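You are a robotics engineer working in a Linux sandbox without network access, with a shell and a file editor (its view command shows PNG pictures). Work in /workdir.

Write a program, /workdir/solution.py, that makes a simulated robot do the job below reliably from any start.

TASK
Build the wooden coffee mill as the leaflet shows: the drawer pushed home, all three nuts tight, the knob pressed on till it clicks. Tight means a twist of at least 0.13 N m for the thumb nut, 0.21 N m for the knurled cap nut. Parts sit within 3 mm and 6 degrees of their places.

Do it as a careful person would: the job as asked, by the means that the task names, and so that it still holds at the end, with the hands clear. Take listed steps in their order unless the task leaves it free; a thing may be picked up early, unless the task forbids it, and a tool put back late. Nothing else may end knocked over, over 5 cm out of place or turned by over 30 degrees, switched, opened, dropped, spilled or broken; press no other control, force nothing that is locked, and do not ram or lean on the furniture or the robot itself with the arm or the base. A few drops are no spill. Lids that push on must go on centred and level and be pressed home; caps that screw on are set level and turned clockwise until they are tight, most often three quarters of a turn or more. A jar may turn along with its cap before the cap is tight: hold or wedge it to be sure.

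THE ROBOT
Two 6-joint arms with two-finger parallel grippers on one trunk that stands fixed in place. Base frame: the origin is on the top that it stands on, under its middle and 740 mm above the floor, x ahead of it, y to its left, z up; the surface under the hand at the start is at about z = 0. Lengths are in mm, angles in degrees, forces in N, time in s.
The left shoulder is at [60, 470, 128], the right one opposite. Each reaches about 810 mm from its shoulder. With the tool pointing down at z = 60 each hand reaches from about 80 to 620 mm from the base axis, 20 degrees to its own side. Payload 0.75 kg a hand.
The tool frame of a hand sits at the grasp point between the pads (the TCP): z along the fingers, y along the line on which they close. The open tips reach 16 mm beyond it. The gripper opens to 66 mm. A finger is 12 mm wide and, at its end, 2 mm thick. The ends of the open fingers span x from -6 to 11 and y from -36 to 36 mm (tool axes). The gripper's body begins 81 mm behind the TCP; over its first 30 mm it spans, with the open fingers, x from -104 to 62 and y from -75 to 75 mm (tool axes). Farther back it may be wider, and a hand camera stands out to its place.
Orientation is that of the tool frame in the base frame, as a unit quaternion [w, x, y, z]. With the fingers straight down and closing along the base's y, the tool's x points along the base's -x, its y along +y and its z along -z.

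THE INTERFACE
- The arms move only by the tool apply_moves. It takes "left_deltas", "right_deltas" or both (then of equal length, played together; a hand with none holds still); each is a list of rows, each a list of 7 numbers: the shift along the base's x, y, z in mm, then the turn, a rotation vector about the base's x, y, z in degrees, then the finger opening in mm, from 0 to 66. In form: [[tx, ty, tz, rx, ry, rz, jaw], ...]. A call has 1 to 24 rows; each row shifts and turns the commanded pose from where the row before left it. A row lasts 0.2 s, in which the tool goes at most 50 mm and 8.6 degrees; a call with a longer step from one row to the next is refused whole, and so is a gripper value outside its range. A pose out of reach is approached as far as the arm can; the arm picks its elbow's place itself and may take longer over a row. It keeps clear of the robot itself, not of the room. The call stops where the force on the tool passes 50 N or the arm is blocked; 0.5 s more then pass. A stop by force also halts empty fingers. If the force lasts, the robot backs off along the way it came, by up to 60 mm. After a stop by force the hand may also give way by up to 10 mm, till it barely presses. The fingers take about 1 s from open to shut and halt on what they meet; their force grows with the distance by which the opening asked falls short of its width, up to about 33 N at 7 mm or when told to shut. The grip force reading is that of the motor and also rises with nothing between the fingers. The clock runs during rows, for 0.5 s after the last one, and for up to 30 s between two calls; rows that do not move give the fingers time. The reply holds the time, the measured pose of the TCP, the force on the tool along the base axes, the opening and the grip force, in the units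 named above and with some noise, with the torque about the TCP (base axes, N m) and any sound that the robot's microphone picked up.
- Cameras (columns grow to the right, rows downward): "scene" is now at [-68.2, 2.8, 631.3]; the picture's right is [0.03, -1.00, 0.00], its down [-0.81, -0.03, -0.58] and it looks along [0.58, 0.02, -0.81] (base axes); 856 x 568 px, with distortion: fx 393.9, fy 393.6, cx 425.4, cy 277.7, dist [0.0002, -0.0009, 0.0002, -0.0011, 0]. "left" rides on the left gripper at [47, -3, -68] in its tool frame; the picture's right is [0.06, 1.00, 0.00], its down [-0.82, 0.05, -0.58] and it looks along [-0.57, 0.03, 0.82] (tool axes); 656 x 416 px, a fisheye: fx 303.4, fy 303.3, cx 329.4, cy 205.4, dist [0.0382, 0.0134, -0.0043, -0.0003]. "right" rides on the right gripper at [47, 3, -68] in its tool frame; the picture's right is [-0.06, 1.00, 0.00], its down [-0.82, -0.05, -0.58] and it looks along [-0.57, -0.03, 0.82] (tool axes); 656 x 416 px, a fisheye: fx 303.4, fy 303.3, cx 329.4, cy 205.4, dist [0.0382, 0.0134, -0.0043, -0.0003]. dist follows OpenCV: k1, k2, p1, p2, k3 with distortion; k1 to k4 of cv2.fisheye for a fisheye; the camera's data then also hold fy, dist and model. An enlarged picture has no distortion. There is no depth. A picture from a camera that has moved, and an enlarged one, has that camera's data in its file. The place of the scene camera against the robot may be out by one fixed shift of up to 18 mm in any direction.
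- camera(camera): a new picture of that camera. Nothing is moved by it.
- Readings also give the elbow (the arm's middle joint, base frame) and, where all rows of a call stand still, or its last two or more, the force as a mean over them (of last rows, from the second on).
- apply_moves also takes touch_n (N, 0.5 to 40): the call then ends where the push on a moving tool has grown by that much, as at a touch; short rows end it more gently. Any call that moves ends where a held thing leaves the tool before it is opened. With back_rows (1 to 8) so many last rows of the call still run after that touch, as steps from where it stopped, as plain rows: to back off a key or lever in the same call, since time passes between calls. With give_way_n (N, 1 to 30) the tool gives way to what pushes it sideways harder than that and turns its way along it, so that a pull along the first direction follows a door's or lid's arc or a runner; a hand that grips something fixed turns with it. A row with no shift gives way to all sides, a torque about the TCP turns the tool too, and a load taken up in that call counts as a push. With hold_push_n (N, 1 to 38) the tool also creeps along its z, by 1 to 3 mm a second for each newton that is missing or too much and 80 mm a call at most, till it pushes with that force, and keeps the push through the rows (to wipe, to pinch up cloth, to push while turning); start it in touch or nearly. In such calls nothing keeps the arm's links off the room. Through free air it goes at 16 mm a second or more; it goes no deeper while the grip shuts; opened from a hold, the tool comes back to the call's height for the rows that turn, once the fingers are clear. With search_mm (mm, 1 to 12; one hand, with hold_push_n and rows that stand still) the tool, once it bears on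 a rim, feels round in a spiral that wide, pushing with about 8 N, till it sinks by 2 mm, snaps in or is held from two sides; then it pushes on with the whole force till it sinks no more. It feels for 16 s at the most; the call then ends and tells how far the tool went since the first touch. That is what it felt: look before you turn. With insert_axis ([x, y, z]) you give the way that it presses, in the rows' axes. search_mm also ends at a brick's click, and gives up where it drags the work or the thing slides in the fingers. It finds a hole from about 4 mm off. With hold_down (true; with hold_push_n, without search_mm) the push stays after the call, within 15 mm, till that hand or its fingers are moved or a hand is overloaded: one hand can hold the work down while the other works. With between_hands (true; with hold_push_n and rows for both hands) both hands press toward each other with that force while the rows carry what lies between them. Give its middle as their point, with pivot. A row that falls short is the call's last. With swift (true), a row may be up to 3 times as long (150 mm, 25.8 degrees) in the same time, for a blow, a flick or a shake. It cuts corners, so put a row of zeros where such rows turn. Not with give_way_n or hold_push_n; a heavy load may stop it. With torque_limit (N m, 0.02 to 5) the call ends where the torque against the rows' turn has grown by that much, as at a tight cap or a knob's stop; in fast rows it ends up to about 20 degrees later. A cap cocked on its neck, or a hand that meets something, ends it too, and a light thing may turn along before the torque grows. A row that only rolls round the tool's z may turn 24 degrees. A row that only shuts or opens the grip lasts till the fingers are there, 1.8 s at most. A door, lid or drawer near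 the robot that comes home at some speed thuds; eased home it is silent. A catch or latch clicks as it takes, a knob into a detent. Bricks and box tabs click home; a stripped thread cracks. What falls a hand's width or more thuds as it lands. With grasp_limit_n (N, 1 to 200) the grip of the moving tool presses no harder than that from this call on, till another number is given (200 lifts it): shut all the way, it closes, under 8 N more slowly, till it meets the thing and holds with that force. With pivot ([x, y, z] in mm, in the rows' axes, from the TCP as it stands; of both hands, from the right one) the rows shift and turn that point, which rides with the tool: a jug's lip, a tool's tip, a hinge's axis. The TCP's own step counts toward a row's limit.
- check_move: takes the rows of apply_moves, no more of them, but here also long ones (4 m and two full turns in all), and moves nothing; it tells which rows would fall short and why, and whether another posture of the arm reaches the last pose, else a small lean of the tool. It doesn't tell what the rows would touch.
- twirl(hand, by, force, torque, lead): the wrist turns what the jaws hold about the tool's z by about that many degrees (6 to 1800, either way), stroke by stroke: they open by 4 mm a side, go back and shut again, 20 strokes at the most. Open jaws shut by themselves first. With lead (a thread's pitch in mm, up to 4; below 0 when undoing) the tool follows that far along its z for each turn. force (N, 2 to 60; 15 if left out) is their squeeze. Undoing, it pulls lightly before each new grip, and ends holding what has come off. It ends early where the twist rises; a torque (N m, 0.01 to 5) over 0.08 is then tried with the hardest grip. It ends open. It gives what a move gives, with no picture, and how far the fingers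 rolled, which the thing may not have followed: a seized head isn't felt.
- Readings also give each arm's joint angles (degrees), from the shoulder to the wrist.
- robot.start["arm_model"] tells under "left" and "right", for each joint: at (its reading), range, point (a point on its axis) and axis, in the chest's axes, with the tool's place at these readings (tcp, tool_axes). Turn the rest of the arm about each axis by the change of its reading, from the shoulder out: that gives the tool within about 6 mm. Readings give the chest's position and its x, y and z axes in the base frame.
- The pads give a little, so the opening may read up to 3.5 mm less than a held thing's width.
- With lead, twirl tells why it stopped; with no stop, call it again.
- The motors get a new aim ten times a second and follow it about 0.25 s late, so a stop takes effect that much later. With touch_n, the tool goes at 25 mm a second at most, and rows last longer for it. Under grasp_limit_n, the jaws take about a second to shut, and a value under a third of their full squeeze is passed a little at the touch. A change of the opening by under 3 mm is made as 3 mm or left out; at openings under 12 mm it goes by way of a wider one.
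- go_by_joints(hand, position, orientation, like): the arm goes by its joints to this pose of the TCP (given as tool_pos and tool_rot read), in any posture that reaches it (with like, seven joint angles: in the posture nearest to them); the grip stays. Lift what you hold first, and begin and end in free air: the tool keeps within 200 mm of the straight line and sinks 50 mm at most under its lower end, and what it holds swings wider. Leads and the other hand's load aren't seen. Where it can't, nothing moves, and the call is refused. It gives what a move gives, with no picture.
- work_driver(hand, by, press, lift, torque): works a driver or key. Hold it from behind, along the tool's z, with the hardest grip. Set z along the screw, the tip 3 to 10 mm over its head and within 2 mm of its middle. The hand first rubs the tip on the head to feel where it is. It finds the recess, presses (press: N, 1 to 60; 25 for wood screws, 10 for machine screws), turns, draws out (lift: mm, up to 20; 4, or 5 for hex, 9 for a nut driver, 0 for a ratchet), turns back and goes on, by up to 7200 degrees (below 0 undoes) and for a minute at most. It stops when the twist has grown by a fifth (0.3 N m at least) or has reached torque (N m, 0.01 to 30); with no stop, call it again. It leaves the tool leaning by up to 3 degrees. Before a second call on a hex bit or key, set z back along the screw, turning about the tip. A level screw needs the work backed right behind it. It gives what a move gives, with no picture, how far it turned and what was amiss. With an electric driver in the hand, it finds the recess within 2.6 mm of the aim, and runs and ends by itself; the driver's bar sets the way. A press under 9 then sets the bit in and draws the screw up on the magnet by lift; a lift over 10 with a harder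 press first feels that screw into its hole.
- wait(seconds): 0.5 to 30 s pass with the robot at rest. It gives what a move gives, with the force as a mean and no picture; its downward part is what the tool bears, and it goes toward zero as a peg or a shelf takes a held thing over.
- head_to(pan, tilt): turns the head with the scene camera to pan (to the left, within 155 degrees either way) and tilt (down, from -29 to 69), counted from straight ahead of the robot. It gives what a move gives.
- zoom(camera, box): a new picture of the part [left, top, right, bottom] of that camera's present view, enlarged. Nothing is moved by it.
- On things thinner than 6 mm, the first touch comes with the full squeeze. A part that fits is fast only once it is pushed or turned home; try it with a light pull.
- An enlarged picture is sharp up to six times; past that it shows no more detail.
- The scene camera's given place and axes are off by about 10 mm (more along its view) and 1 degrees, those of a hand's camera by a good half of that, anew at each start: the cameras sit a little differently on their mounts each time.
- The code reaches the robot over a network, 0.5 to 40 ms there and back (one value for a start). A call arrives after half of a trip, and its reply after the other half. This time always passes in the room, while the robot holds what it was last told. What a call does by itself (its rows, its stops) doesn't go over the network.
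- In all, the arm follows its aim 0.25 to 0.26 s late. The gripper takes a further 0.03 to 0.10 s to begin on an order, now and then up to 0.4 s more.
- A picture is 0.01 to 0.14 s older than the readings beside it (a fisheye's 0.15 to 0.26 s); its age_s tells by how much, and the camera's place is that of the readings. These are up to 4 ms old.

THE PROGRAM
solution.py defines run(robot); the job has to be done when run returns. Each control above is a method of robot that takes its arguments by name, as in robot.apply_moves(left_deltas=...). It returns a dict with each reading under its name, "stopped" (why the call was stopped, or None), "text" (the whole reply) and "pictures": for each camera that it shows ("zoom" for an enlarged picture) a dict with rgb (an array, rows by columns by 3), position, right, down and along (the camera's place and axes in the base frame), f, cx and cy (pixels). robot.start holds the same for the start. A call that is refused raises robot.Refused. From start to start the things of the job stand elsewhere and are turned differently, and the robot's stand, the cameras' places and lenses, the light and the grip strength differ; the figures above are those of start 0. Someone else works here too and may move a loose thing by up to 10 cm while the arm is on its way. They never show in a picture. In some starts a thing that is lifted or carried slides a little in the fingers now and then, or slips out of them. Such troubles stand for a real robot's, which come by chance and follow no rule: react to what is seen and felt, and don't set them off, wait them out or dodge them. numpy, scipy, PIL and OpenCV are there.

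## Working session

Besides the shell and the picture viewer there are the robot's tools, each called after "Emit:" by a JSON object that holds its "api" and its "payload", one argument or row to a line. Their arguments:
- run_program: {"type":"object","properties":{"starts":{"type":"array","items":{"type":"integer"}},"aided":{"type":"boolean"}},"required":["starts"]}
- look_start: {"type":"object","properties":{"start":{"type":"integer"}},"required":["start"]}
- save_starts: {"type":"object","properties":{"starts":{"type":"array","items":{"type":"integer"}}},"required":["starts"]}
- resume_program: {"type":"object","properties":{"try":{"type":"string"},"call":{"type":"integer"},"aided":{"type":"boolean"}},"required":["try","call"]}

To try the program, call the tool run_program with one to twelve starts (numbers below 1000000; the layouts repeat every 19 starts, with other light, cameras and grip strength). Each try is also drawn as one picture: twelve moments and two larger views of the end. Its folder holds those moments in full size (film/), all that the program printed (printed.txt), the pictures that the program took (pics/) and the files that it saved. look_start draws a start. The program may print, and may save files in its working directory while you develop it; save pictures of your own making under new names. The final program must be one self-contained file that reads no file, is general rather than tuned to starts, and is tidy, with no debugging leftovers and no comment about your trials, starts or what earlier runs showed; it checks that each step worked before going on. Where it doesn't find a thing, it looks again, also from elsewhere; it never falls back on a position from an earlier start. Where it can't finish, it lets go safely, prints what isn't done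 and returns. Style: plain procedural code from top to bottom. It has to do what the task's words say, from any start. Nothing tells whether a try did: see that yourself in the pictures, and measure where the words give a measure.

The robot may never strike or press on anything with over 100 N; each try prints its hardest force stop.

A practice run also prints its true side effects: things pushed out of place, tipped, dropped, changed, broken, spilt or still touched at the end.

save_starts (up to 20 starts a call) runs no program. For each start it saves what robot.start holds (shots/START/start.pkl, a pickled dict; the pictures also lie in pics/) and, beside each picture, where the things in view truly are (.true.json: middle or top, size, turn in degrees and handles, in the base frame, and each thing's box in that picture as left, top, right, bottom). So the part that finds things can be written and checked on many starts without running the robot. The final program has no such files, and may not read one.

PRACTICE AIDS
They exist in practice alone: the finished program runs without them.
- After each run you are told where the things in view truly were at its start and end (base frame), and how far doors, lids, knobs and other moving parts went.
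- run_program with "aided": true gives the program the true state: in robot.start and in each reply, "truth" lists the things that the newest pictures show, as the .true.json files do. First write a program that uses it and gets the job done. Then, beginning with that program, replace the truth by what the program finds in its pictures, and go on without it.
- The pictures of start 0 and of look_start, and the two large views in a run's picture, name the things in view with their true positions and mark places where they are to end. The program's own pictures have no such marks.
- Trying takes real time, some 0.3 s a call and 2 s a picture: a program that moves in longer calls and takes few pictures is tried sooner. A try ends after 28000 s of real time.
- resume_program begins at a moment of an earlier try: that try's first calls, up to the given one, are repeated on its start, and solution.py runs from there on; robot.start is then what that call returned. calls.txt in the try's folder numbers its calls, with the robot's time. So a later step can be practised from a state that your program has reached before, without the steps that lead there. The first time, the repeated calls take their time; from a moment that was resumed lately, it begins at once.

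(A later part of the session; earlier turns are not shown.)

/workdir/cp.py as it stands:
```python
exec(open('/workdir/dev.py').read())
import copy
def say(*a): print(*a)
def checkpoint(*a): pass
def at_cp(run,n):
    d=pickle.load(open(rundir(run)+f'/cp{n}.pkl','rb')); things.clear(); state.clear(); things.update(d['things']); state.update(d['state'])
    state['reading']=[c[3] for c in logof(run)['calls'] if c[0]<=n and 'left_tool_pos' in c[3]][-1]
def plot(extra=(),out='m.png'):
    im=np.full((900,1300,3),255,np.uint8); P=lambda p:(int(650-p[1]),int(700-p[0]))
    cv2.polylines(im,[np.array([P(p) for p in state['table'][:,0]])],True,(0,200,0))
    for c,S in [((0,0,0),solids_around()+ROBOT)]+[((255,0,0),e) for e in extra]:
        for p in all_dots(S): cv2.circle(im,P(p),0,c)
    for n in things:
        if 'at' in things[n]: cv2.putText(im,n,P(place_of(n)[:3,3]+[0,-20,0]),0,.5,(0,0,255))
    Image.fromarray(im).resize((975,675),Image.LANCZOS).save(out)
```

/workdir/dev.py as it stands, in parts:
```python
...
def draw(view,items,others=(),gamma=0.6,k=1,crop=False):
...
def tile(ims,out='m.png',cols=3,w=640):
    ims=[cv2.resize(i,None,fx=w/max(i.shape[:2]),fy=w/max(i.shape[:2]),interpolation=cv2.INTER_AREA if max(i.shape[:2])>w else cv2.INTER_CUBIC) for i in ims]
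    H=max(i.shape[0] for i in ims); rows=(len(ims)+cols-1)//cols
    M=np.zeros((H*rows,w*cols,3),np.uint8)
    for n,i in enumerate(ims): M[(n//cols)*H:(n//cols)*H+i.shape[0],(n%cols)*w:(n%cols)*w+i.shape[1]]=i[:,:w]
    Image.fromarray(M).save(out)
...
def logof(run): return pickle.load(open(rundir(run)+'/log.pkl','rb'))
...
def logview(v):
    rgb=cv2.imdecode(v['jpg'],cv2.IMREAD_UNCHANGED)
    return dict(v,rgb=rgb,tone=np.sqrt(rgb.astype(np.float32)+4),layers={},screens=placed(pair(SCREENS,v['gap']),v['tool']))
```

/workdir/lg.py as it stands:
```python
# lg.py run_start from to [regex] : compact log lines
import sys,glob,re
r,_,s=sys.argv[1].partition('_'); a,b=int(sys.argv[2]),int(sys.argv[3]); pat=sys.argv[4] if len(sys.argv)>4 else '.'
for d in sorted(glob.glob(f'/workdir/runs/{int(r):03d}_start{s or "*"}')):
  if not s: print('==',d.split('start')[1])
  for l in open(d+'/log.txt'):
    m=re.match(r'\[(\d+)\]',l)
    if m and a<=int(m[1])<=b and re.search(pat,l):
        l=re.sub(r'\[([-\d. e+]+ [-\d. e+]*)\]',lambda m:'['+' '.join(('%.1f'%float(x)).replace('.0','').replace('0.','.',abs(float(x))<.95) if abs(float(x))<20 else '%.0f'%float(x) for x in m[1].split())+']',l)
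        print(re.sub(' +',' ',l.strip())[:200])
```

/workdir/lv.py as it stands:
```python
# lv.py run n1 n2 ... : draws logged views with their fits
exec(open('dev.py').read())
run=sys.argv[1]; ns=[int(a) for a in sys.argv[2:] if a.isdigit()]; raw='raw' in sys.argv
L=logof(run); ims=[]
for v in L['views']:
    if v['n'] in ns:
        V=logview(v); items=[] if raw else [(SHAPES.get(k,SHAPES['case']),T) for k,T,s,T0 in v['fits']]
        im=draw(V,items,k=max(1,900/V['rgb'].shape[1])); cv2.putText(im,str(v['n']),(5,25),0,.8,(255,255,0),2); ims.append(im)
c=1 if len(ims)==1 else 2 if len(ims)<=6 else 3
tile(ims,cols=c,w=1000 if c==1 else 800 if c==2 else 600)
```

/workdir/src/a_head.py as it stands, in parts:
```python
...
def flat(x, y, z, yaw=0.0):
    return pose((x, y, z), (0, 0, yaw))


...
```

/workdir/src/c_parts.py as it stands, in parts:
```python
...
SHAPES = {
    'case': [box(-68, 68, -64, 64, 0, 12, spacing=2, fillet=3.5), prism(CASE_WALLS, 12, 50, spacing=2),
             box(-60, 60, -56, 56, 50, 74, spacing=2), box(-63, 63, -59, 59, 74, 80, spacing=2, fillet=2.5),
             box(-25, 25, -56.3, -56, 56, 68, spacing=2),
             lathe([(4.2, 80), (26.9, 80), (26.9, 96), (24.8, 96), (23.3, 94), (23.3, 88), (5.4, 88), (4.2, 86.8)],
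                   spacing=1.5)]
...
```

```bash
cd /workdir && python3 lg.py 34_16 225 400 | cut -c1-140 | grep -v "fit mix" | head -190
```

```text
[225] fit shaft share 0.46 moved [.1 -.1 -0 -.1 -.1 -.4] 0.4s
[225] rel [0 .5 .5 .1 -.3 -.5]
[227] move left 3 cmd [0 0 0] got [.4 .5 -0] at [147 -15.8 168] F [-.8 7 -4.6] gap 21.1
[228] move left 6 cmd [-1.1 -1.4 28] got [-.7 -1.1 32] at [146 -17 200] F [-2.1 13.8 -5.3] gap 21.1
[229] move left 21 cmd [176 488 25] got [173 487 29] at [320 470 229] F [7.1 -.5 5] gap 21.1
[230] move right 15 cmd [-165 383 27] got [-174 389 26] at [145 -81 255] F [-1.5 -7 -3.6] gap 65.9
[232] SEAT shaft 0.4 [.2 .3 1.2 -.6 -.1 -1.8]
[232] CHECKPOINT shaft resume at 230 405.9
[233] move right 15 cmd [164 -383 -27] got [174 -392 -25] at [319 -473 230] F [7.7 1.1 3.5] gap 65.9
[234] move left 11 cmd [-99 -122 -148] got [-98 -123 -143] at [222 347 86] F [1.4 -1.1 4.8] gap 21.1
[235] move left 3 cmd [0 0 0] got [-.1 -0 -.3] at [222 347 85] F [0 -.1 4] gap 65.9
[236] fit ring share 0.44 moved [1.7 1.7 .5 .1 -.2 5] 0.9s
[236] lugs -30.0 2.3
[238] move left 30 cmd [21 179 72] got [17.9 179 67] at [240 526 152] F [1.6 .4 -5.6] gap 65.9
[239] fit ring share 0.47 moved [1.1 -1.6 .7 0 -.1 1.7] 1.3s
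[239] lugs -1.5 3.7
[239] ===== ring 3.4184989389042597 left pitch 15.0
[241] move left 27 cmd [-30 -155 -70] got [-27 -155 -66] at [213 371 87] F [4.5 -5.1 1.4] gap 60.2
[242] fit ring share 0.48 moved [-1 1.6 -.6 -.1 .1 .8] 0.6s
[242] lugs 0.0 2.2
[243] TEXT left hand out of reach, approached as far as the arm can: row 3 (row 3: the arm would meet the robot's body; short by 10.0 mm and
[245] move left 4 cmd [7.2 8.1 -39] got [5.5 3.7 -28] at [219 375 59] F [-1.5 2.6 -1.5] gap 60.2
[246] fit ring share 0.53 moved [.3 -0 0 0 0 0] 0.8s
[246] lugs 0.0 1.7
[247] TEXT left hand out of reach, approached as far as the arm can: row 3 (row 3: the arm would meet the robot's body; short by 3.0 mm and 
[249] move left 5 cmd [1.2 6 -13.9] got [.8 -.1 -3.5] at [219 375 55] F [-1.3 1.9 -1.8] gap 60.2
[250] PRINT Trying again, as the fingers do not get round the ring.
[250] CHECKPOINT failed resume at 250 437.6
[251] move left 8 cmd [-10.9 -9.2 54] got [-11.6 -7.9 51] at [208 367 106] F [1.2 .9 -6.7] gap 60.2
[252] move left 8 cmd [114 105 123] got [115 102 122] at [323 469 227] F [-4.9 -.4 -5.3] gap 60.2
[253] move right 15 cmd [-166 377 -3] got [-174 384 -6.5] at [145 -88 224] F [-2.3 -8.2 -3.5] gap 65.9
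[255] move right 15 cmd [165 -376 1.6] got [175 -383 6.3] at [320 -471 230] F [6.8 .8 3.4] gap 65.9
[256] move left 6 cmd [-112 -71 -95] got [-112 -72 -88] at [211 397 139] F [5.7 -3.7 2.7] gap 60.2
[257] move left 3 cmd [0 0 0] got [0 -.1 -0] at [211 397 139] F [3.8 -2.2 2.2] gap 65.9
[258] fit ring share 0.52 moved [.5 -.4 -.2 .2 -.2 -.4] 0.3s
[258] lugs 0.0 4.1
[259] move left 15 cmd [16.6 -54 -52] got [14.5 -49 -54] at [226 348 85] F [-4.6 6.4 -.1] gap 65.9
[260] fit ring share 0.48 moved [-.9 .6 -.1 -.1 .1 .4] 1.0s
[260] lugs 0.0 2.7
[262] move left 30 cmd [15.1 183 69] got [14.5 179 67] at [240 527 152] F [1.8 -.2 -5.2] gap 65.9
[263] fit ring share 0.47 moved [.4 -1.5 .4 .1 .1 .5] 0.7s
[263] lugs -1.5 3.8
[263] ===== ring 3.6062384191373846 left pitch 14.999999999999972
[264] move left 9 cmd [-21 -132 -71] got [-17.2 -130 -66] at [223 397 86] F [6.9 .3 2.7] gap 60.2
[265] fit ring share 0.53 moved [-.1 .2 -.4 .1 -.1 0.9] 0.3s
[265] lugs 0.0 3.5
[266] move left 4 cmd [.7 -10.4 -39] got [1.6 -10.1 -35] at [225 387 51] F [1.1 .9 5.6] gap 60.2
[267] fit ring share 0.55 moved [-.1 -.2 .2 0 0 -.1] 0.4s
[267] lugs 0.0 3.2
[268] TEXT left hand out of reach, approached as far as the arm can: row 1 (row 1: the arm would meet the robot's body; short by 3.0 mm and 
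[270] move left 5 cmd [.6 -2.5 -11.5] got [-.1 .4 -.2] at [224 387 51] F [-3.9 .8 -1.2] gap 60.2
[271] PRINT Trying again, as the fingers do not get round the ring.
[271] CHECKPOINT failed resume at 271 476.0
[272] move left 8 cmd [-2.2 13 54] got [-3.4 12.5 52] at [221 400 102] F [.4 -1.1 -7.4] gap 60.2
[273] move left 13 cmd [99 70 128] got [99 70 126] at [320 470 229] F [-6 .1 -5.8] gap 60.2
[274] move right 15 cmd [-167 376 -5.1] got [-173 383 -10.2] at [147 -88 220] F [-1.2 -5.5 -1.8] gap 65.9
[276] move right 15 cmd [164 -376 3.9] got [173 -383 9.3] at [320 -471 229] F [7.4 1.1 3] gap 65.9
[277] move left 6 cmd [-112 -73 -95] got [-108 -72 -90] at [212 398 138] F [6.3 -1.2 3] gap 60.2
[278] move left 3 cmd [0 0 0] got [.2 -.4 -0] at [212 398 138] F [4.5 -2 4.2] gap 65.9
[279] fit ring share 0.52 moved [.4 .9 -.7 -.1 -.1 -.4] 1.0s
[279] lugs 0.0 4.0
[280] move left 15 cmd [16 -53 -52] got [12.9 -51 -52] at [225 347 86] F [-4.8 5.4 1.4] gap 65.9
[281] fit ring share 0.48 moved [-.6 .7 1 -.1 .1 .4] 0.5s
[281] lugs 0.0 2.7
[283] move left 30 cmd [15.3 183 69] got [14.1 181 66] at [239 528 152] F [1.1 .4 -6] gap 65.9
[284] fit ring share 0.47 moved [.4 -2.3 .6 -.1 .1 -.5] 0.3s
[284] lugs 0.0 3.9
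[284] ===== ring 4.095902607997338 left pitch 15.0
[285] move left 9 cmd [-2.6 -140 -71] got [1 -139 -66] at [240 389 85] F [3.7 -1 3.1] gap 60.2
[286] fit ring share 0.51 moved [-1 .9 -1.4 .2 -.4 .5] 0.3s
[286] lugs -1.5 3.8
[287] move left 4 cmd [-9.5 -5.8 -37] got [-8.4 -5.7 -36] at [232 383 49] F [2.1 0 4.2] gap 60.2
[288] fit ring share 0.52 moved [-.7 .1 .1 -0 .2 .7] 0.6s
[288] lugs 0.0 3.3
[289] move left 5 cmd [-3.8 -.7 -11.4] got [-2.6 -.9 -11.2] at [229 383 38] F [2.3 .3 4.8] gap 60.2
[290] move left 5 cmd [-2.8 -.8 -7.7] got [-2.8 -1.8 -7.8] at [227 381 30] F [2.3 -1.3 5.2] gap 60.2
[291] move left 4 cmd [-.6 .6 -3] got [0 -.1 -3.2] at [227 381 27] F [2.1 -2 4.6] gap 60.2
[292] move left 3 cmd [0 0 0] got [-.9 .4 -1] at [226 381 26] F [.6 1.1 2.3] gap 45.1 {'grasp_limit_n': 200}
[293] move left 5 cmd [5.9 -1.4 33] got [.3 .5 27] at [226 381 53] F [0 .6 -9.3] gap 45.1
[294] fit ring share 0.48 moved [.1 -.1 .6 -0 -.1 .5] 0.6s
[294] lugs 0.0 4.6
[296] move left 28 cmd [-81 -391 186] got [-74 -395 175] at [152 -13.5 228] F [4.6 -17.2 5.7] gap 45.1
[298] fit ring share 0.54 moved [-0 -0 -.1 0 0 -.1] 0.5s
[298] lugs 0.0 4.5
[299] move left 5 cmd [-1.8 -1.6 -25] got [-.7 -1.1 -25] at [151 -14.6 204] F [4.7 -14.2 2] gap 45.1
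[300] move left 5 cmd [-1.7 -.6 -26] got [-1.1 .1 -26] at [150 -14.4 177] F [4.9 -16.5 2] gap 45.1
[301] move left 5 cmd [0 -1.3 -38] got [-1 .4 -25] at [149 -14 153] F [-1.4 3.3 -.7] gap 45.1
[302] move left 5 cmd [1.1 -.3 -16.7] got [.8 -.7 -16.6] at [150 -14.7 136] F [1.5 -3.6 3.5] gap 45.1
[303] move left 5 cmd [1 .6 -5.1] got [-.8 .4 -5.4] at [149 -14.4 131] F [.9 -3.4 3.8] gap 45.1
[305] fit ring share 0.49 moved [0 0 0 0 -0 .4] 0.3s
[305] lugs 0.0 3.8
[306] move left 4 cmd [-.5 -.5 -3.2] got [1.1 .1 -4.3] at [150 -14.3 126] F [-.4 2.6 .5] gap 45.1
[307] move left 2 cmd [-.4 -1.6 1.4] got [-.8 -.7 -.8] at [149 -15 125] F [.3 -.9 .9] gap 45.1
[308] move left 5 cmd [-.5 1 -7.1] got [.5 -.8 -2.3] at [150 -15.8 123] F [.8 -2.5 4.1] gap 45.1
[309] move left 5 cmd [.8 1.2 -6] got [-2.1 -.3 -3.8] at [148 -16.1 119] F [1.5 -9.5 10.7] gap 45.1
[310] move left 5 cmd [2.5 1.6 -5] got [-.3 -.2 -.2] at [147 -16.4 119] F [.9 -7.5 13.3] gap 45.1
[311] CHECKPOINT perched resume at 311 544.5
[312] move left 5 cmd [2.9 3.5 -15.2] got [.2 0 -.1] at [147 -16.4 119] F [-1.6 2.6 10.4] gap 45.1
[313] move left 3 cmd [1.5 2.3 2.8] got [.5 .2 -.2] at [148 -16.2 119] F [-.2 -4.2 6.3] gap 45.1
[313] work in 1.5 6.459608709133917
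[314] move left 2 cmd [1.7 .1 9.3] got [1.1 .5 0] at [149 -15.7 119] F [3.5 -17.4 5.1] gap 45.1
[314] work in 3 6.454429362894103
[315] move left 2 cmd [-.4 .6 1.2] got [.4 .9 -.2] at [149 -14.8 119] F [3.9 -17.9 3.3] gap 45.1
[315] work in 4.5 6.248470174371505
[316] move left 2 cmd [.5 -3 -5.5] got [-1.9 .2 .5] at [147 -14.6 119] F [-4.8 8.8 .9] gap 45.1
[316] work in 2 6.752533165320187
[317] move left 2 cmd [1.8 -.2 -2.7] got [-.4 -.4 -.5] at [147 -14.9 119] F [-6.2 12.5 4] gap 45.4
[317] work in 0 6.250192823005548
[318] move left 3 cmd [2.2 .1 0] got [-.2 -.4 .4] at [147 -15.3 119] F [-7.3 12 3.6] gap 45.4
[318] work in -1.5 6.652798095224128
[319] move left 3 cmd [3.2 .8 -.2] got [0 -.3 .3] at [147 -15.6 119] F [-6.7 4.9 10.6] gap 45.4
[319] work in -3 6.95495465345563
[320] move left 3 cmd [2.4 .8 0] got [-1.5 -.4 1.3] at [145 -16 121] F [-9.2 7.5 7.9] gap 45.4
[320] work in -4.5 8.264559612821614
[321] move left 4 cmd [3.1 .9 .2] got [1.3 -.1 1] at [147 -16.1 122] F [-10.1 10.8 6.5] gap 45.4
[321] work in -6 9.261333323229096
[322] move left 3 cmd [3.3 1.5 -.1] got [.4 .3 .5] at [147 -15.8 122] F [-9.8 7.1 7.3] gap 45.4
[322] work in -7.5 9.755048605593984
[323] move left 3 cmd [1.4 3.6 8.6] got [-1 1.3 -.2] at [146 -14.5 122] F [-3.3 -17.2 4.1] gap 45.1
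[323] work in -4 9.551002701828153
[324] move left 3 cmd [3.1 -.2 -.1] got [4.4 -.1 -.9] at [150 -14.6 121] F [-2.1 -17.9 5.5] gap 45.1
[324] work in 0 8.641806130750737
[325] move left 2 cmd [-3 -.7 -.1] got [2.6 .9 .3] at [153 -13.7 121] F [-.3 -16.4 6.3] gap 45.1
[325] work in 4 8.93407544681402
[326] move left 4 cmd [-3.9 -1.2 -0] got [-.6 .4 -.9] at [152 -13.4 120] F [-.3 -11.1 5.7] gap 45.1
[326] work in 6 8.03291027032732
[327] move left 3 cmd [-3.3 -1.6 -0] got [.1 -.5 0] at [153 -13.9 120] F [1.4 -11.5 5.3] gap 45.1
[327] work in 7.5 8.037330990984088
[330] fit ring share 0.49 moved [.1 .1 .1 .2 -.2 .9] 0.6s
[330] lugs -1.5 3.7
[330] rel [4.3 -.5 8.4 .4 .1 8.3]
[331] move left 3 cmd [.6 -.8 24] got [-.6 -.1 12.4] at [152 -14 133] F [-.3 -.3 -8.5] gap 45.1
[333] fit ring share 0.48 moved [-0 -.1 -.1 -.1 -0 .7] 0.3s
[333] lugs -1.5 4.2
[334] move left 5 cmd [-3.3 .3 -17] got [-2.4 .4 -1.3] at [150 -13.6 132] F [-3.4 8.6 -2.9] gap 45.1
[335] move left 4 cmd [-1.6 2.3 -5.5] got [-.7 -.1 -2.1] at [149 -13.7 129] F [-.4 .3 1.2] gap 45.1
[336] move left 3 cmd [-.9 1.5 -4.6] got [-.7 2.1 -4.7] at [148 -11.6 125] F [.8 -1.1 1.8] gap 45.1
[337] move left 2 cmd [1.1 -5.5 6.1] got [.6 -2.4 1.5] at [149 -14 126] F [-3.8 13.5 -4.4] gap 45.1
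[338] move left 2 cmd [-1.7 4.7 1.4] got [-.3 1.4 -3.4] at [148 -12.6 123] F [3.1 -13.2 .7] gap 45.1
[339] move left 2 cmd [.4 -1.9 11.7] got [-.6 .1 4.7] at [148 -12.5 128] F [1 -1.7 -7.2] gap 45.1
[340] move left 2 cmd [1.9 -2.2 -4.3] got [-.2 -1.3 3.4] at [148 -13.8 131] F [-3 8.8 -5.5] gap 45.1
[341] move left 2 cmd [1.6 .8 -8.3] got [1.7 .3 -.5] at [149 -13.5 130] F [-1.9 5.5 1.9] gap 45.1
[342] move left 5 cmd [-4 2.7 -10.7] got [-.6 .6 -9.7] at [149 -12.9 121] F [.3 -.6 3.1] gap 45.1
[343] move left 5 cmd [-.2 -.3 -5.9] got [-1.2 -1.9 -1.8] at [148 -14.9 119] F [2.8 -8.3 11.7] gap 45.1
[344] move left 5 cmd [2.6 2 -4.7] got [-.1 .8 .5] at [147 -14.1 119] F [2.8 -11.1 17.8] gap 45.1
[345] CHECKPOINT perched resume at 345 580.9
[346] move left 5 cmd [2.5 2.1 -12.9] got [0 -.2 -.1] at [147 -14.6 119] F [-3.2 5.3 6.9] gap 45.1
[347] move left 2 cmd [2 -.8 2.7] got [.1 0 -.1] at [147 -14.6 119] F [-4.4 10.7 2.7] gap 45.1
[347] work in 1.5 6.918331838781953
[348] move left 2 cmd [-1.1 3.9 8.2] got [1 1.9 -.7] at [148 -12.7 118] F [3.5 -18.3 2.5] gap 45.1
[348] work in 3 6.204286602852676
[349] move left 2 cmd [.3 -.5 -0] got [.4 -.1 -.5] at [149 -12.8 118] F [3.8 -17.2 2.6] gap 45.1
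[349] work in 4.5 5.703577585988185
[350] move left 2 cmd [1.5 -3.3 -4.8] got [-1.2 -.2 .1] at [147 -13 118] F [-5.6 11.4 .6] gap 45.1
[350] work in 2 5.8101842305067635
[351] move left 2 cmd [1.1 -.1 -3.2] got [0 -.7 -0] at [147 -13.7 118] F [-5.9 11.6 2.4] gap 45.4
[351] work in 0 5.8088841316117765
[352] move left 2 cmd [1.3 1.1 0] got [-.1 -.3 .3] at [147 -14 118] F [-5.1 5.9 6.8] gap 45.4
[352] work in -1.5 6.110950307608519
[353] move left 2 cmd [1.1 0 -0] got [-1.3 -.9 2] at [146 -14.8 120] F [-6.6 9.2 5.6] gap 45.4
[353] work in -3 8.126741951787125
[354] move left 3 cmd [2.5 1.6 0] got [-1.1 .3 .2] at [145 -14.5 121] F [-7 8.5 4.5] gap 45.4
[354] work in -4.5 8.330784982059484
[355] move left 3 cmd [3.6 1.4 .1] got [-.1 .6 -.2] at [145 -13.9 120] F [-9.2 7.4 5.1] gap 45.4
[355] work in -6 8.122418540870584
[356] move left 3 cmd [4.5 1.1 -.2] got [-.2 .6 .4] at [145 -13.3 121] F [-10.4 8.8 5.3] gap 45.4
[356] work in -7.5 8.518735802362102
[357] move left 3 cmd [3.1 2.9 8.4] got [.8 -.7 .8] at [145 -14 122] F [-2.1 -17.1 6] gap 45.1
[357] work in -4 9.33062832099894
[358] move left 3 cmd [3 .9 -.1] got [5.7 1.5 -.8] at [151 -12.5 121] F [-2.7 -12.4 4] gap 45.1
[358] work in 0 8.486533872003932
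[359] move left 3 cmd [-4.4 -1.1 -.2] got [1.2 1 -.2] at [152 -11.6 121] F [-.7 -15.1 4.8] gap 45.1
[359] work in 4 8.278971173351835
[360] move left 4 cmd [-3.7 -1.7 -.1] got [-0 .5 0] at [152 -11.1 121] F [.2 -12.8 4.4] gap 45.1
[360] work in 6 8.282025970552823
[361] move left 4 cmd [-3.3 -4.1 .4] got [-.3 -1.4 -.1] at [152 -12.5 120] F [-2.3 -3 3.1] gap 45.1
[361] work in 7.5 8.194218430330466
[364] fit ring share 0.50 moved [-0 0 0 0 0 .7] 0.9s
[364] lugs 0.0 3.6
[364] rel [4.1 -1 8.2 -.1 -.2 9.9]
[365] move left 3 cmd [.6 -.8 24] got [.5 .8 12.5] at [152 -11.7 133] F [.9 .2 -8.8] gap 45.1
[367] fit ring share 0.48 moved [0 -0 -0 0 -0 -0] 0.5s
[367] lugs 0.0 4.0
[368] move left 5 cmd [-4.4 -.2 -16.7] got [-4.7 -.4 -3] at [148 -12.1 130] F [-4.3 11.8 -2.7] gap 45.1
[369] move left 3 cmd [.2 2.8 -6.2] got [.2 .5 -1.3] at [148 -11.6 129] F [.2 -.9 3.2] gap 45.1
[370] move left 5 cmd [-1.7 1 -7.4] got [.7 .9 -5.9] at [149 -10.7 123] F [1.8 -3.1 2.3] gap 45.1
[371] move left 5 cmd [-1.4 -.9 -5.8] got [-2.9 -1.1 -3.5] at [146 -11.9 119] F [2.2 -3.7 9] gap 45.1
[372] move left 5 cmd [4.5 1 -4.9] got [.5 -.5 -.1] at [146 -12.4 119] F [-1.8 2.2 12.1] gap 45.4
[373] CHECKPOINT perched resume at 373 611.1
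[374] move left 5 cmd [2.6 2.9 -15.1] got [.1 0 -0] at [146 -12.4 119] F [-.7 -.4 10.8] gap 45.4
```

```bash
cd /workdir && python3 lg.py 34_16 390 840 "PRINT|=====|rel |SEAT|lugs" | cut -c1-140 | tr '\n' ';' | cut -c1-4000; python3 lv.py 34_16 297 304 329 363
```

```text
[392] lugs 1.5 3.1;[392] rel [4 -1.2 8.4 .2 -.3 11.5];[393] PRINT Trying again, as the ring does not go on.;[411] lugs -1.5 3.2;[413] lugs 0.0 5.0;[415] lugs 0.0 2.3;[415] ===== ring 3.223989846022076 left pitch 15.0;[417] lugs -1.5 4.3;[419] lugs 0.0 3.7;[425] lugs 0.0 4.0;[429] lugs 0.0 4.5;[436] lugs -1.5 4.1;[460] lugs 0.0 3.7;[460] rel [1.3 .3 5.2 3.4 -3.6 4.8];[463] lugs 0.0 4.6;[490] lugs 0.0 3.7;[490] rel [4.7 -1.6 9.7 .2 -.1 10.1];[494] lugs 0.0 3.8;[519] lugs -1.5 3.2;[519] rel [5 -1.5 10.3 .2 -.2 10];[520] PRINT Trying again, as the ring does not go on.;[540] lugs -1.5 2.9;[542] lugs 0.0 5.1;[544] lugs 0.0 2.5;[544] ===== ring 3.2345837974860667 left pitch 15.0;[546] lugs -1.5 4.4;[548] lugs 0.0 3.8;[554] lugs 0.0 4.2;[558] lugs 0.0 4.6;[565] lugs -1.5 3.9;[589] lugs 0.0 3.4;[589] rel [1.1 1.5 5.9 2.8 -3.1 8.1];[592] lugs 0.0 3.5;[616] lugs 0.0 2.8;[616] rel [5.1 -1.6 10.5 -.1 -.2 11.7];[620] lugs -1.5 3.4;[649] lugs 0.0 2.9;[649] rel [4.7 -2.1 10.4 -.1 0 12];[650] PRINT Trying again, as the ring does not go on.;[668] lugs -1.5 3.2;[670] lugs 0.0 4.0;[672] lugs 0.0 2.7;[672] ===== ring 3.2395221411452177 left pitch 15.0;[674] lugs -1.5 4.0;[676] lugs 0.0 3.7;[682] lugs 0.0 4.5;[685] lugs 0.0 4.6;[692] lugs -1.5 3.5;[718] lugs -1.5 3.5;[718] rel [.6 .2 4.1 2.7 -3.9 4.8];[721] lugs 0.0 4.5;[748] lugs -1.5 3.0;[748] rel [4.8 -2.2 10.6 .4 .1 11.4];[752] lugs 0.0 3.8;[775] lugs -1.5 3.2;[775] rel [4.9 -1.4 10.7 .1 -.4 10.3];[776] PRINT Trying again, as the ring does not go on.;[792] lugs 0.0 3.5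;[794] lugs 0.0 3.5;[796] lugs 0.0 3.3;[796] ===== ring 3.2134497326703517 left pitch 15.0;[798] lugs 0.0 5.0;[800] lugs 0.0 5.1;[806] lugs 0.0 4.0;[810] lugs 0.0 4.0;[816] lugs 0.0 3.3;[823] lugs -60.0 2.8;[823] rel [-0 .1 .4 .2 .3 -60];[830] SEAT ring 0.58 [.5 .3 .5 -0 -.1 -1.2];[830] ===== hopper 3.081523508095617 left pitch 30.0;
```

View /workdir/m.png

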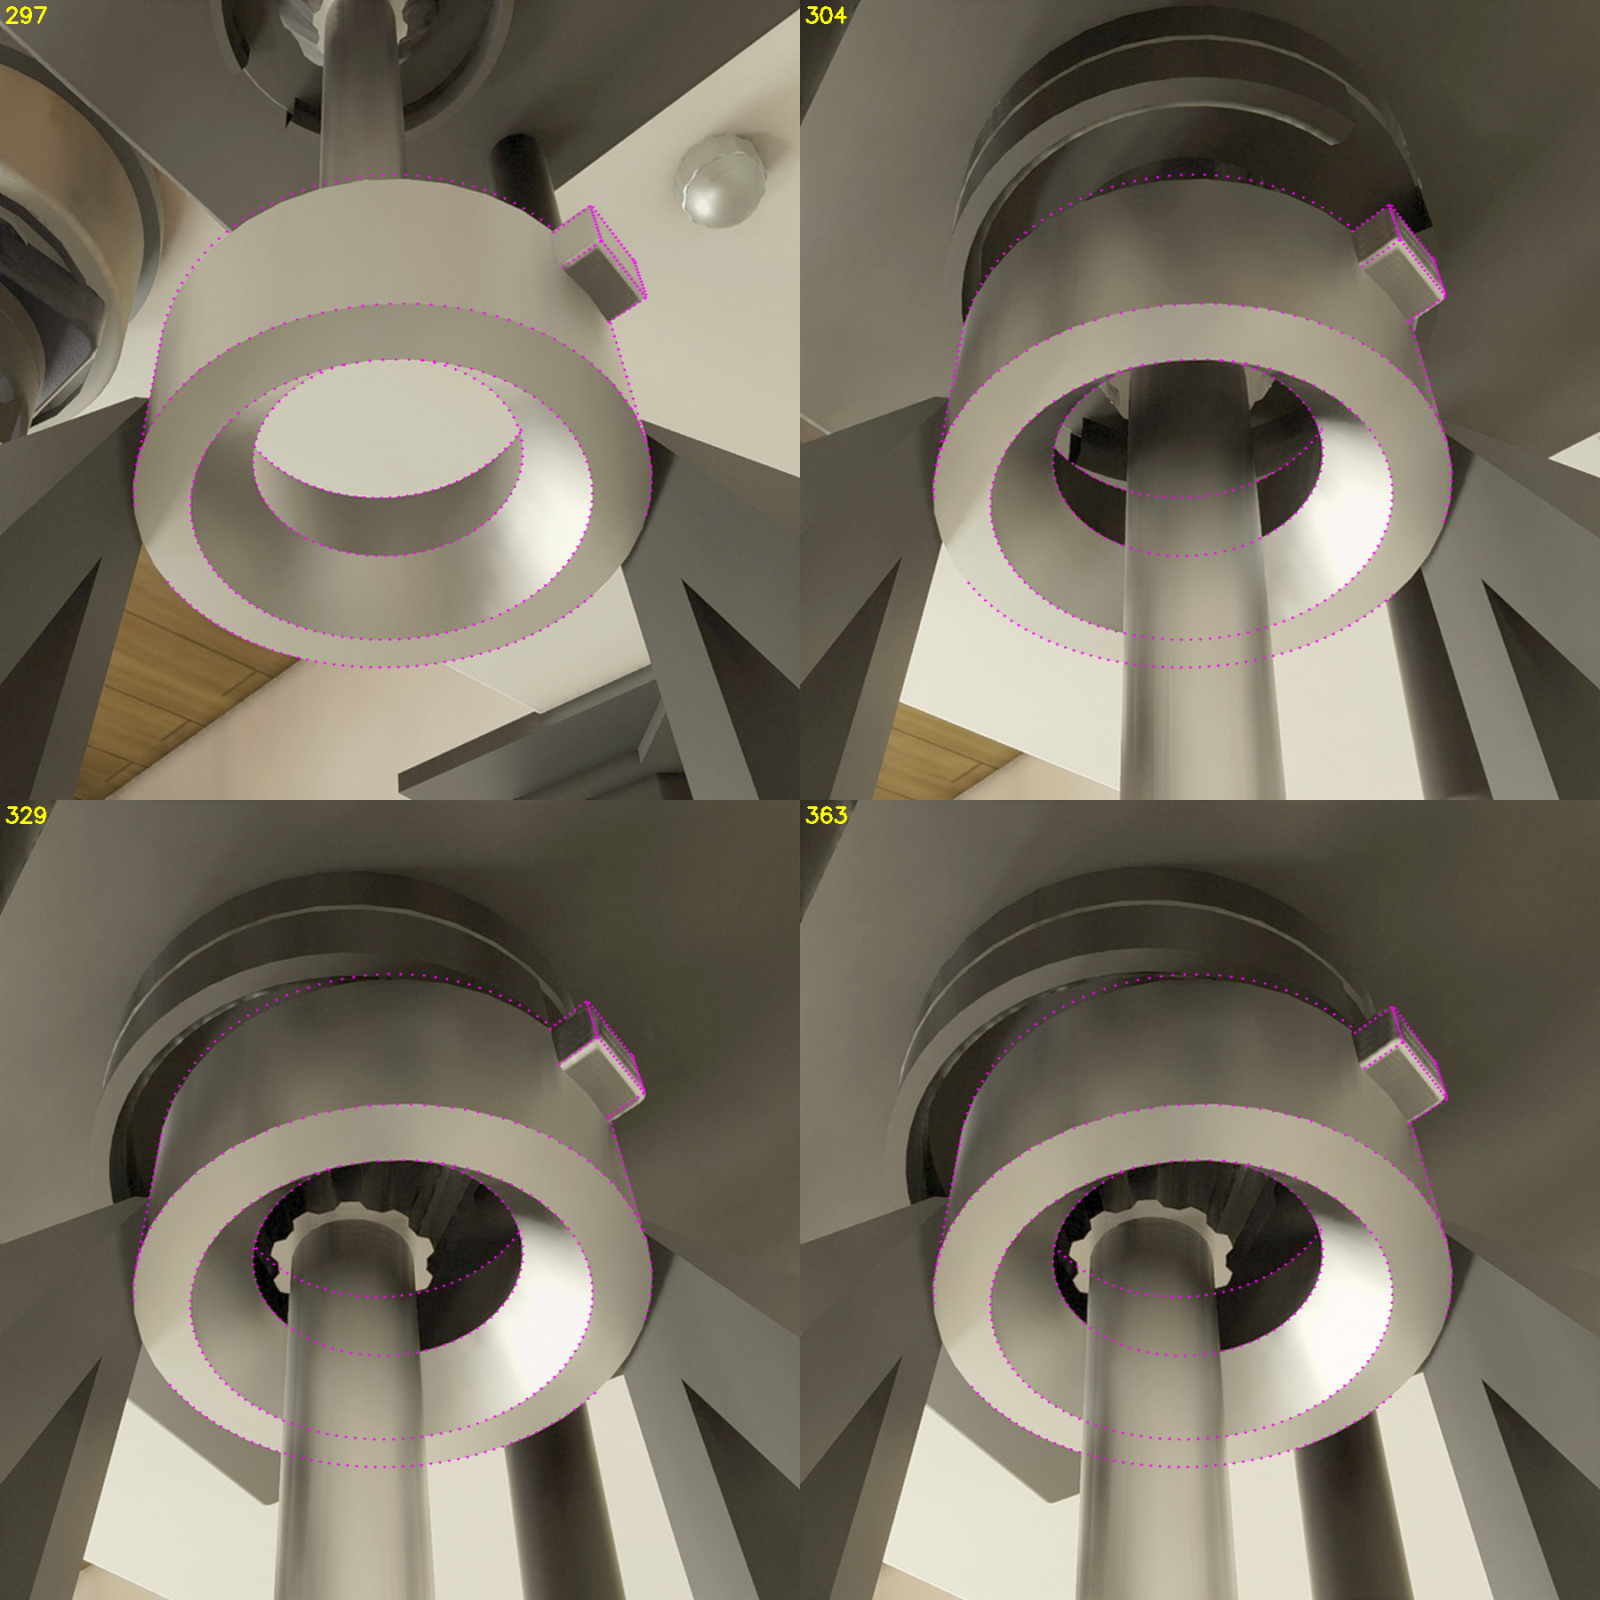

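```bash
cd /workdir && cat dev.py cp.py | head -80; cat > t1.py <<'E'
exec(open('dev.py').read())
L=logof('34_16'); ims=[]
for v in L['views']:
    if v['n'] in (298,304,305,815):
        V=logview(v); th=v['things']
        C=[T for k,T,s,T0 in v['fits'] if k=='mix']; C=C[0] if C else th['case']['at']
        im=draw(V,[(SHAPES['case'],C),(SHAPES['ring'][1:],C@flat(0,0,88+1.4))],k=max(1,1300/V['rgb'].shape[1])); cv2.putText(im,str(v['n']),(5,25),0,.8,(255,255,0),2); ims.append(im)
tile(ims,cols=2,w=900)
E
python3 t1.py
```

```text
import json,pickle,glob,sys,time
from PIL import Image
for f in sorted(glob.glob('/workdir/src/*.py')): exec(compile(open(f).read(),f,'exec'))
np.set_printoptions(precision=2,suppress=True,linewidth=200)
def load(path):
    path=path.replace('.png','')
    p=json.load(open(path+'.json')); p['rgb']=np.array(Image.open(path+'.png').convert('RGB')); return as_view(p)
def rp(run,n):
    return load(glob.glob(f'/workdir/runs/{run:03d}_*/pics/{n:03d}_*.png')[0])
def draw(view,items,others=(),gamma=0.6,k=1,crop=False):
    im=(255*(view['rgb']/255.)**gamma).astype(np.uint8)
    im=cv2.resize(im,None,fx=k,fy=k,interpolation=cv2.INTER_CUBIC); allp=[]
    for j,(solids,T) in enumerate(items):
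        oth=list(others)+[s for i,(ss,TT) in enumerate(items) if i!=j for s in placed(ss,TT)]
        P,Tn=visible_edges(solids,T,view,oth)
        for u in (project(view,carry(T,P))+.5)*k-.5:
            cv2.circle(im,(int(u[0]*16),int(u[1]*16)),14,[(255,0,255),(0,255,255),(255,0,0),(0,255,0)][j%4],-1,cv2.LINE_AA,4); allp.append(u)
    if crop and allp:
        a=np.maximum(np.min(allp,0)-25,0).astype(int);b=(np.max(allp,0)+25).astype(int); im=im[a[1]:b[1],a[0]:b[0]]
    return im
def tile(ims,out='m.png',cols=3,w=640):
    ims=[cv2.resize(i,None,fx=w/max(i.shape[:2]),fy=w/max(i.shape[:2]),interpolation=cv2.INTER_AREA if max(i.shape[:2])>w else cv2.INTER_CUBIC) for i in ims]
    H=max(i.shape[0] for i in ims); rows=(len(ims)+cols-1)//cols
    M=np.zeros((H*rows,w*cols,3),np.uint8)
    for n,i in enumerate(ims): M[(n//cols)*H:(n//cols)*H+i.shape[0],(n%cols)*w:(n%cols)*w+i.shape[1]]=i[:,:w]
    Image.fromarray(M).save(out)
def shift_search(solids,T,view,mm,blur_mm=0.6,others=(),top=4):
    P,Tn=visible_edges(solids,T,view,others)
    sc=pixels_per_mm(view,carry(T,P.mean(0))); st=max(1,len(P)//250); px,nm=edge_pixels(view,T,P[::st],Tn[::st])
    g=np.arange(-mm,mm+.01,blur_mm*1.5)*sc
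    G=np.stack(np.meshgrid(g,g),-1)
    s=agreement(view,px[None,None]+G[:,:,None],nm,blur_mm*sc).mean(-1)
    pk=np.argwhere(s==ndimage.maximum_filter(s,5)); pk=pk[np.argsort(-s[tuple(pk.T)])][:top]
    c=carry(T,P.mean(0)); out=[]
    for i,j in pk:
        a=view['at']; d=carry(inv(a),c); d2=d+np.r_[G[i,j]/view['f']*d[2],0]
        w=np.cross(unit(d),unit(d2)); out.append(a@pose(turn=np.degrees(w))@inv(a)@T)
    return out
def locate(solids,T,view,mm=25,blur=0.8,spread=(20,20,20,4,4,4)):
    r=[(*refine(solids,c,[view],spread,reaches=(5,3,2,1.2,.7,.4)),0) for c in shift_search(solids,T,view,mm,blur)]
    return max(r,key=lambda x:x[1])
def fitshape(make,par,free,obs,reaches=(2,1.2,.8,.5,.4,.3),sig=3.):
    """obs: list of [views,T]; joint fit of shape and poses"""
    par=dict(par); p0=dict(par); n=len(free)
    for reach in reaches:
      for it in range(2):
        base=make(par); pert=[make(dict(par,**{k:par[k]+1e-3})) for k in free]
        H=np.zeros((n+6*len(obs),)*2); g=np.zeros(len(H)); data=[]
        for o,(views,T) in enumerate(obs):
          for v in views:
            eye=carry(inv(T),v['at'][:3,3]); Cn,P,Tn,sh=edge_points(base,eye)
            k=sh&in_frame(v,project(v,carry(T,P)))&~hidden(base,Cn,eye)
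            px,nm=edge_pixels(v,T,P[k],Tn[k]); sc=pixels_per_mm(v,carry(T,P[k].mean(0)))
            m,w=nearest_edges(v,px,nm,reach*sc); J=np.zeros((k.sum(),len(H)))
            for i,s in enumerate(pert):
                Q=edge_points(s,eye)[1]
                if len(Q)==len(P): J[:,i]=np.clip(((project(v,carry(T,Q[k]))-px)*nm).sum(1)/1e-3,-2*sc,2*sc)
            for i,s in enumerate(np.eye(6)): J[:,n+6*o+i]=((project(v,carry(nudge(T,.01*s),P[k]))-px)*nm).sum(1)/.01
            data.append((J,m,w,np.full(len(m),max(reach*sc,3)/3)))
        J,m,w,wd=[np.concatenate(x) for x in zip(*data)]
        pr=np.r_[np.full(n,1/sig**2),np.tile([.01,.01,.01,.05,.05,.05],len(obs))]; x=np.zeros(len(H))
        for _ in range(4):
            t=w/(1+((m-J@x)/wd)**2)**2/(2*wd)**2; H=(J.T*t)@J+np.diag(pr)
            x=np.linalg.solve(H,(J.T*t)@m+pr*np.r_[[p0[k]-par[k] for k in free],np.zeros(6*len(obs))])
        for i,k in enumerate(free): par[k]+=x[i]
        for o in range(len(obs)): obs[o][1]=nudge(obs[o][1],x[n+6*o:n+6*o+6])
    sd=np.sqrt(np.diag(np.linalg.inv(H)))
    print(' '.join(f'{k}={par[k]:.2f}({sd[i]:.2f})' for i,k in enumerate(free)))
    return par
def rundir(run):
    r,_,s=str(run).partition('_'); return glob.glob(f'/workdir/runs/{int(r):03d}_start{s or "*"}')[0]
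def logof(run): return pickle.load(open(rundir(run)+'/log.pkl','rb'))
def zooms(run): return sorted(glob.glob(f'/workdir/runs/{run:03d}_*/pics/*_zoom.png'),key=lambda s:int(s.split('/')[-1].split('_')[0]))
def logview(v):
    rgb=cv2.imdecode(v['jpg'],cv2.IMREAD_UNCHANGED)
    return dict(v,rgb=rgb,tone=np.sqrt(rgb.astype(np.float32)+4),layers={},screens=placed(pair(SCREENS,v['gap']),v['tool']))
exec(open('/workdir/dev.py').read())
import copy
def say(*a): print(*a)
def checkpoint(*a): pass
```

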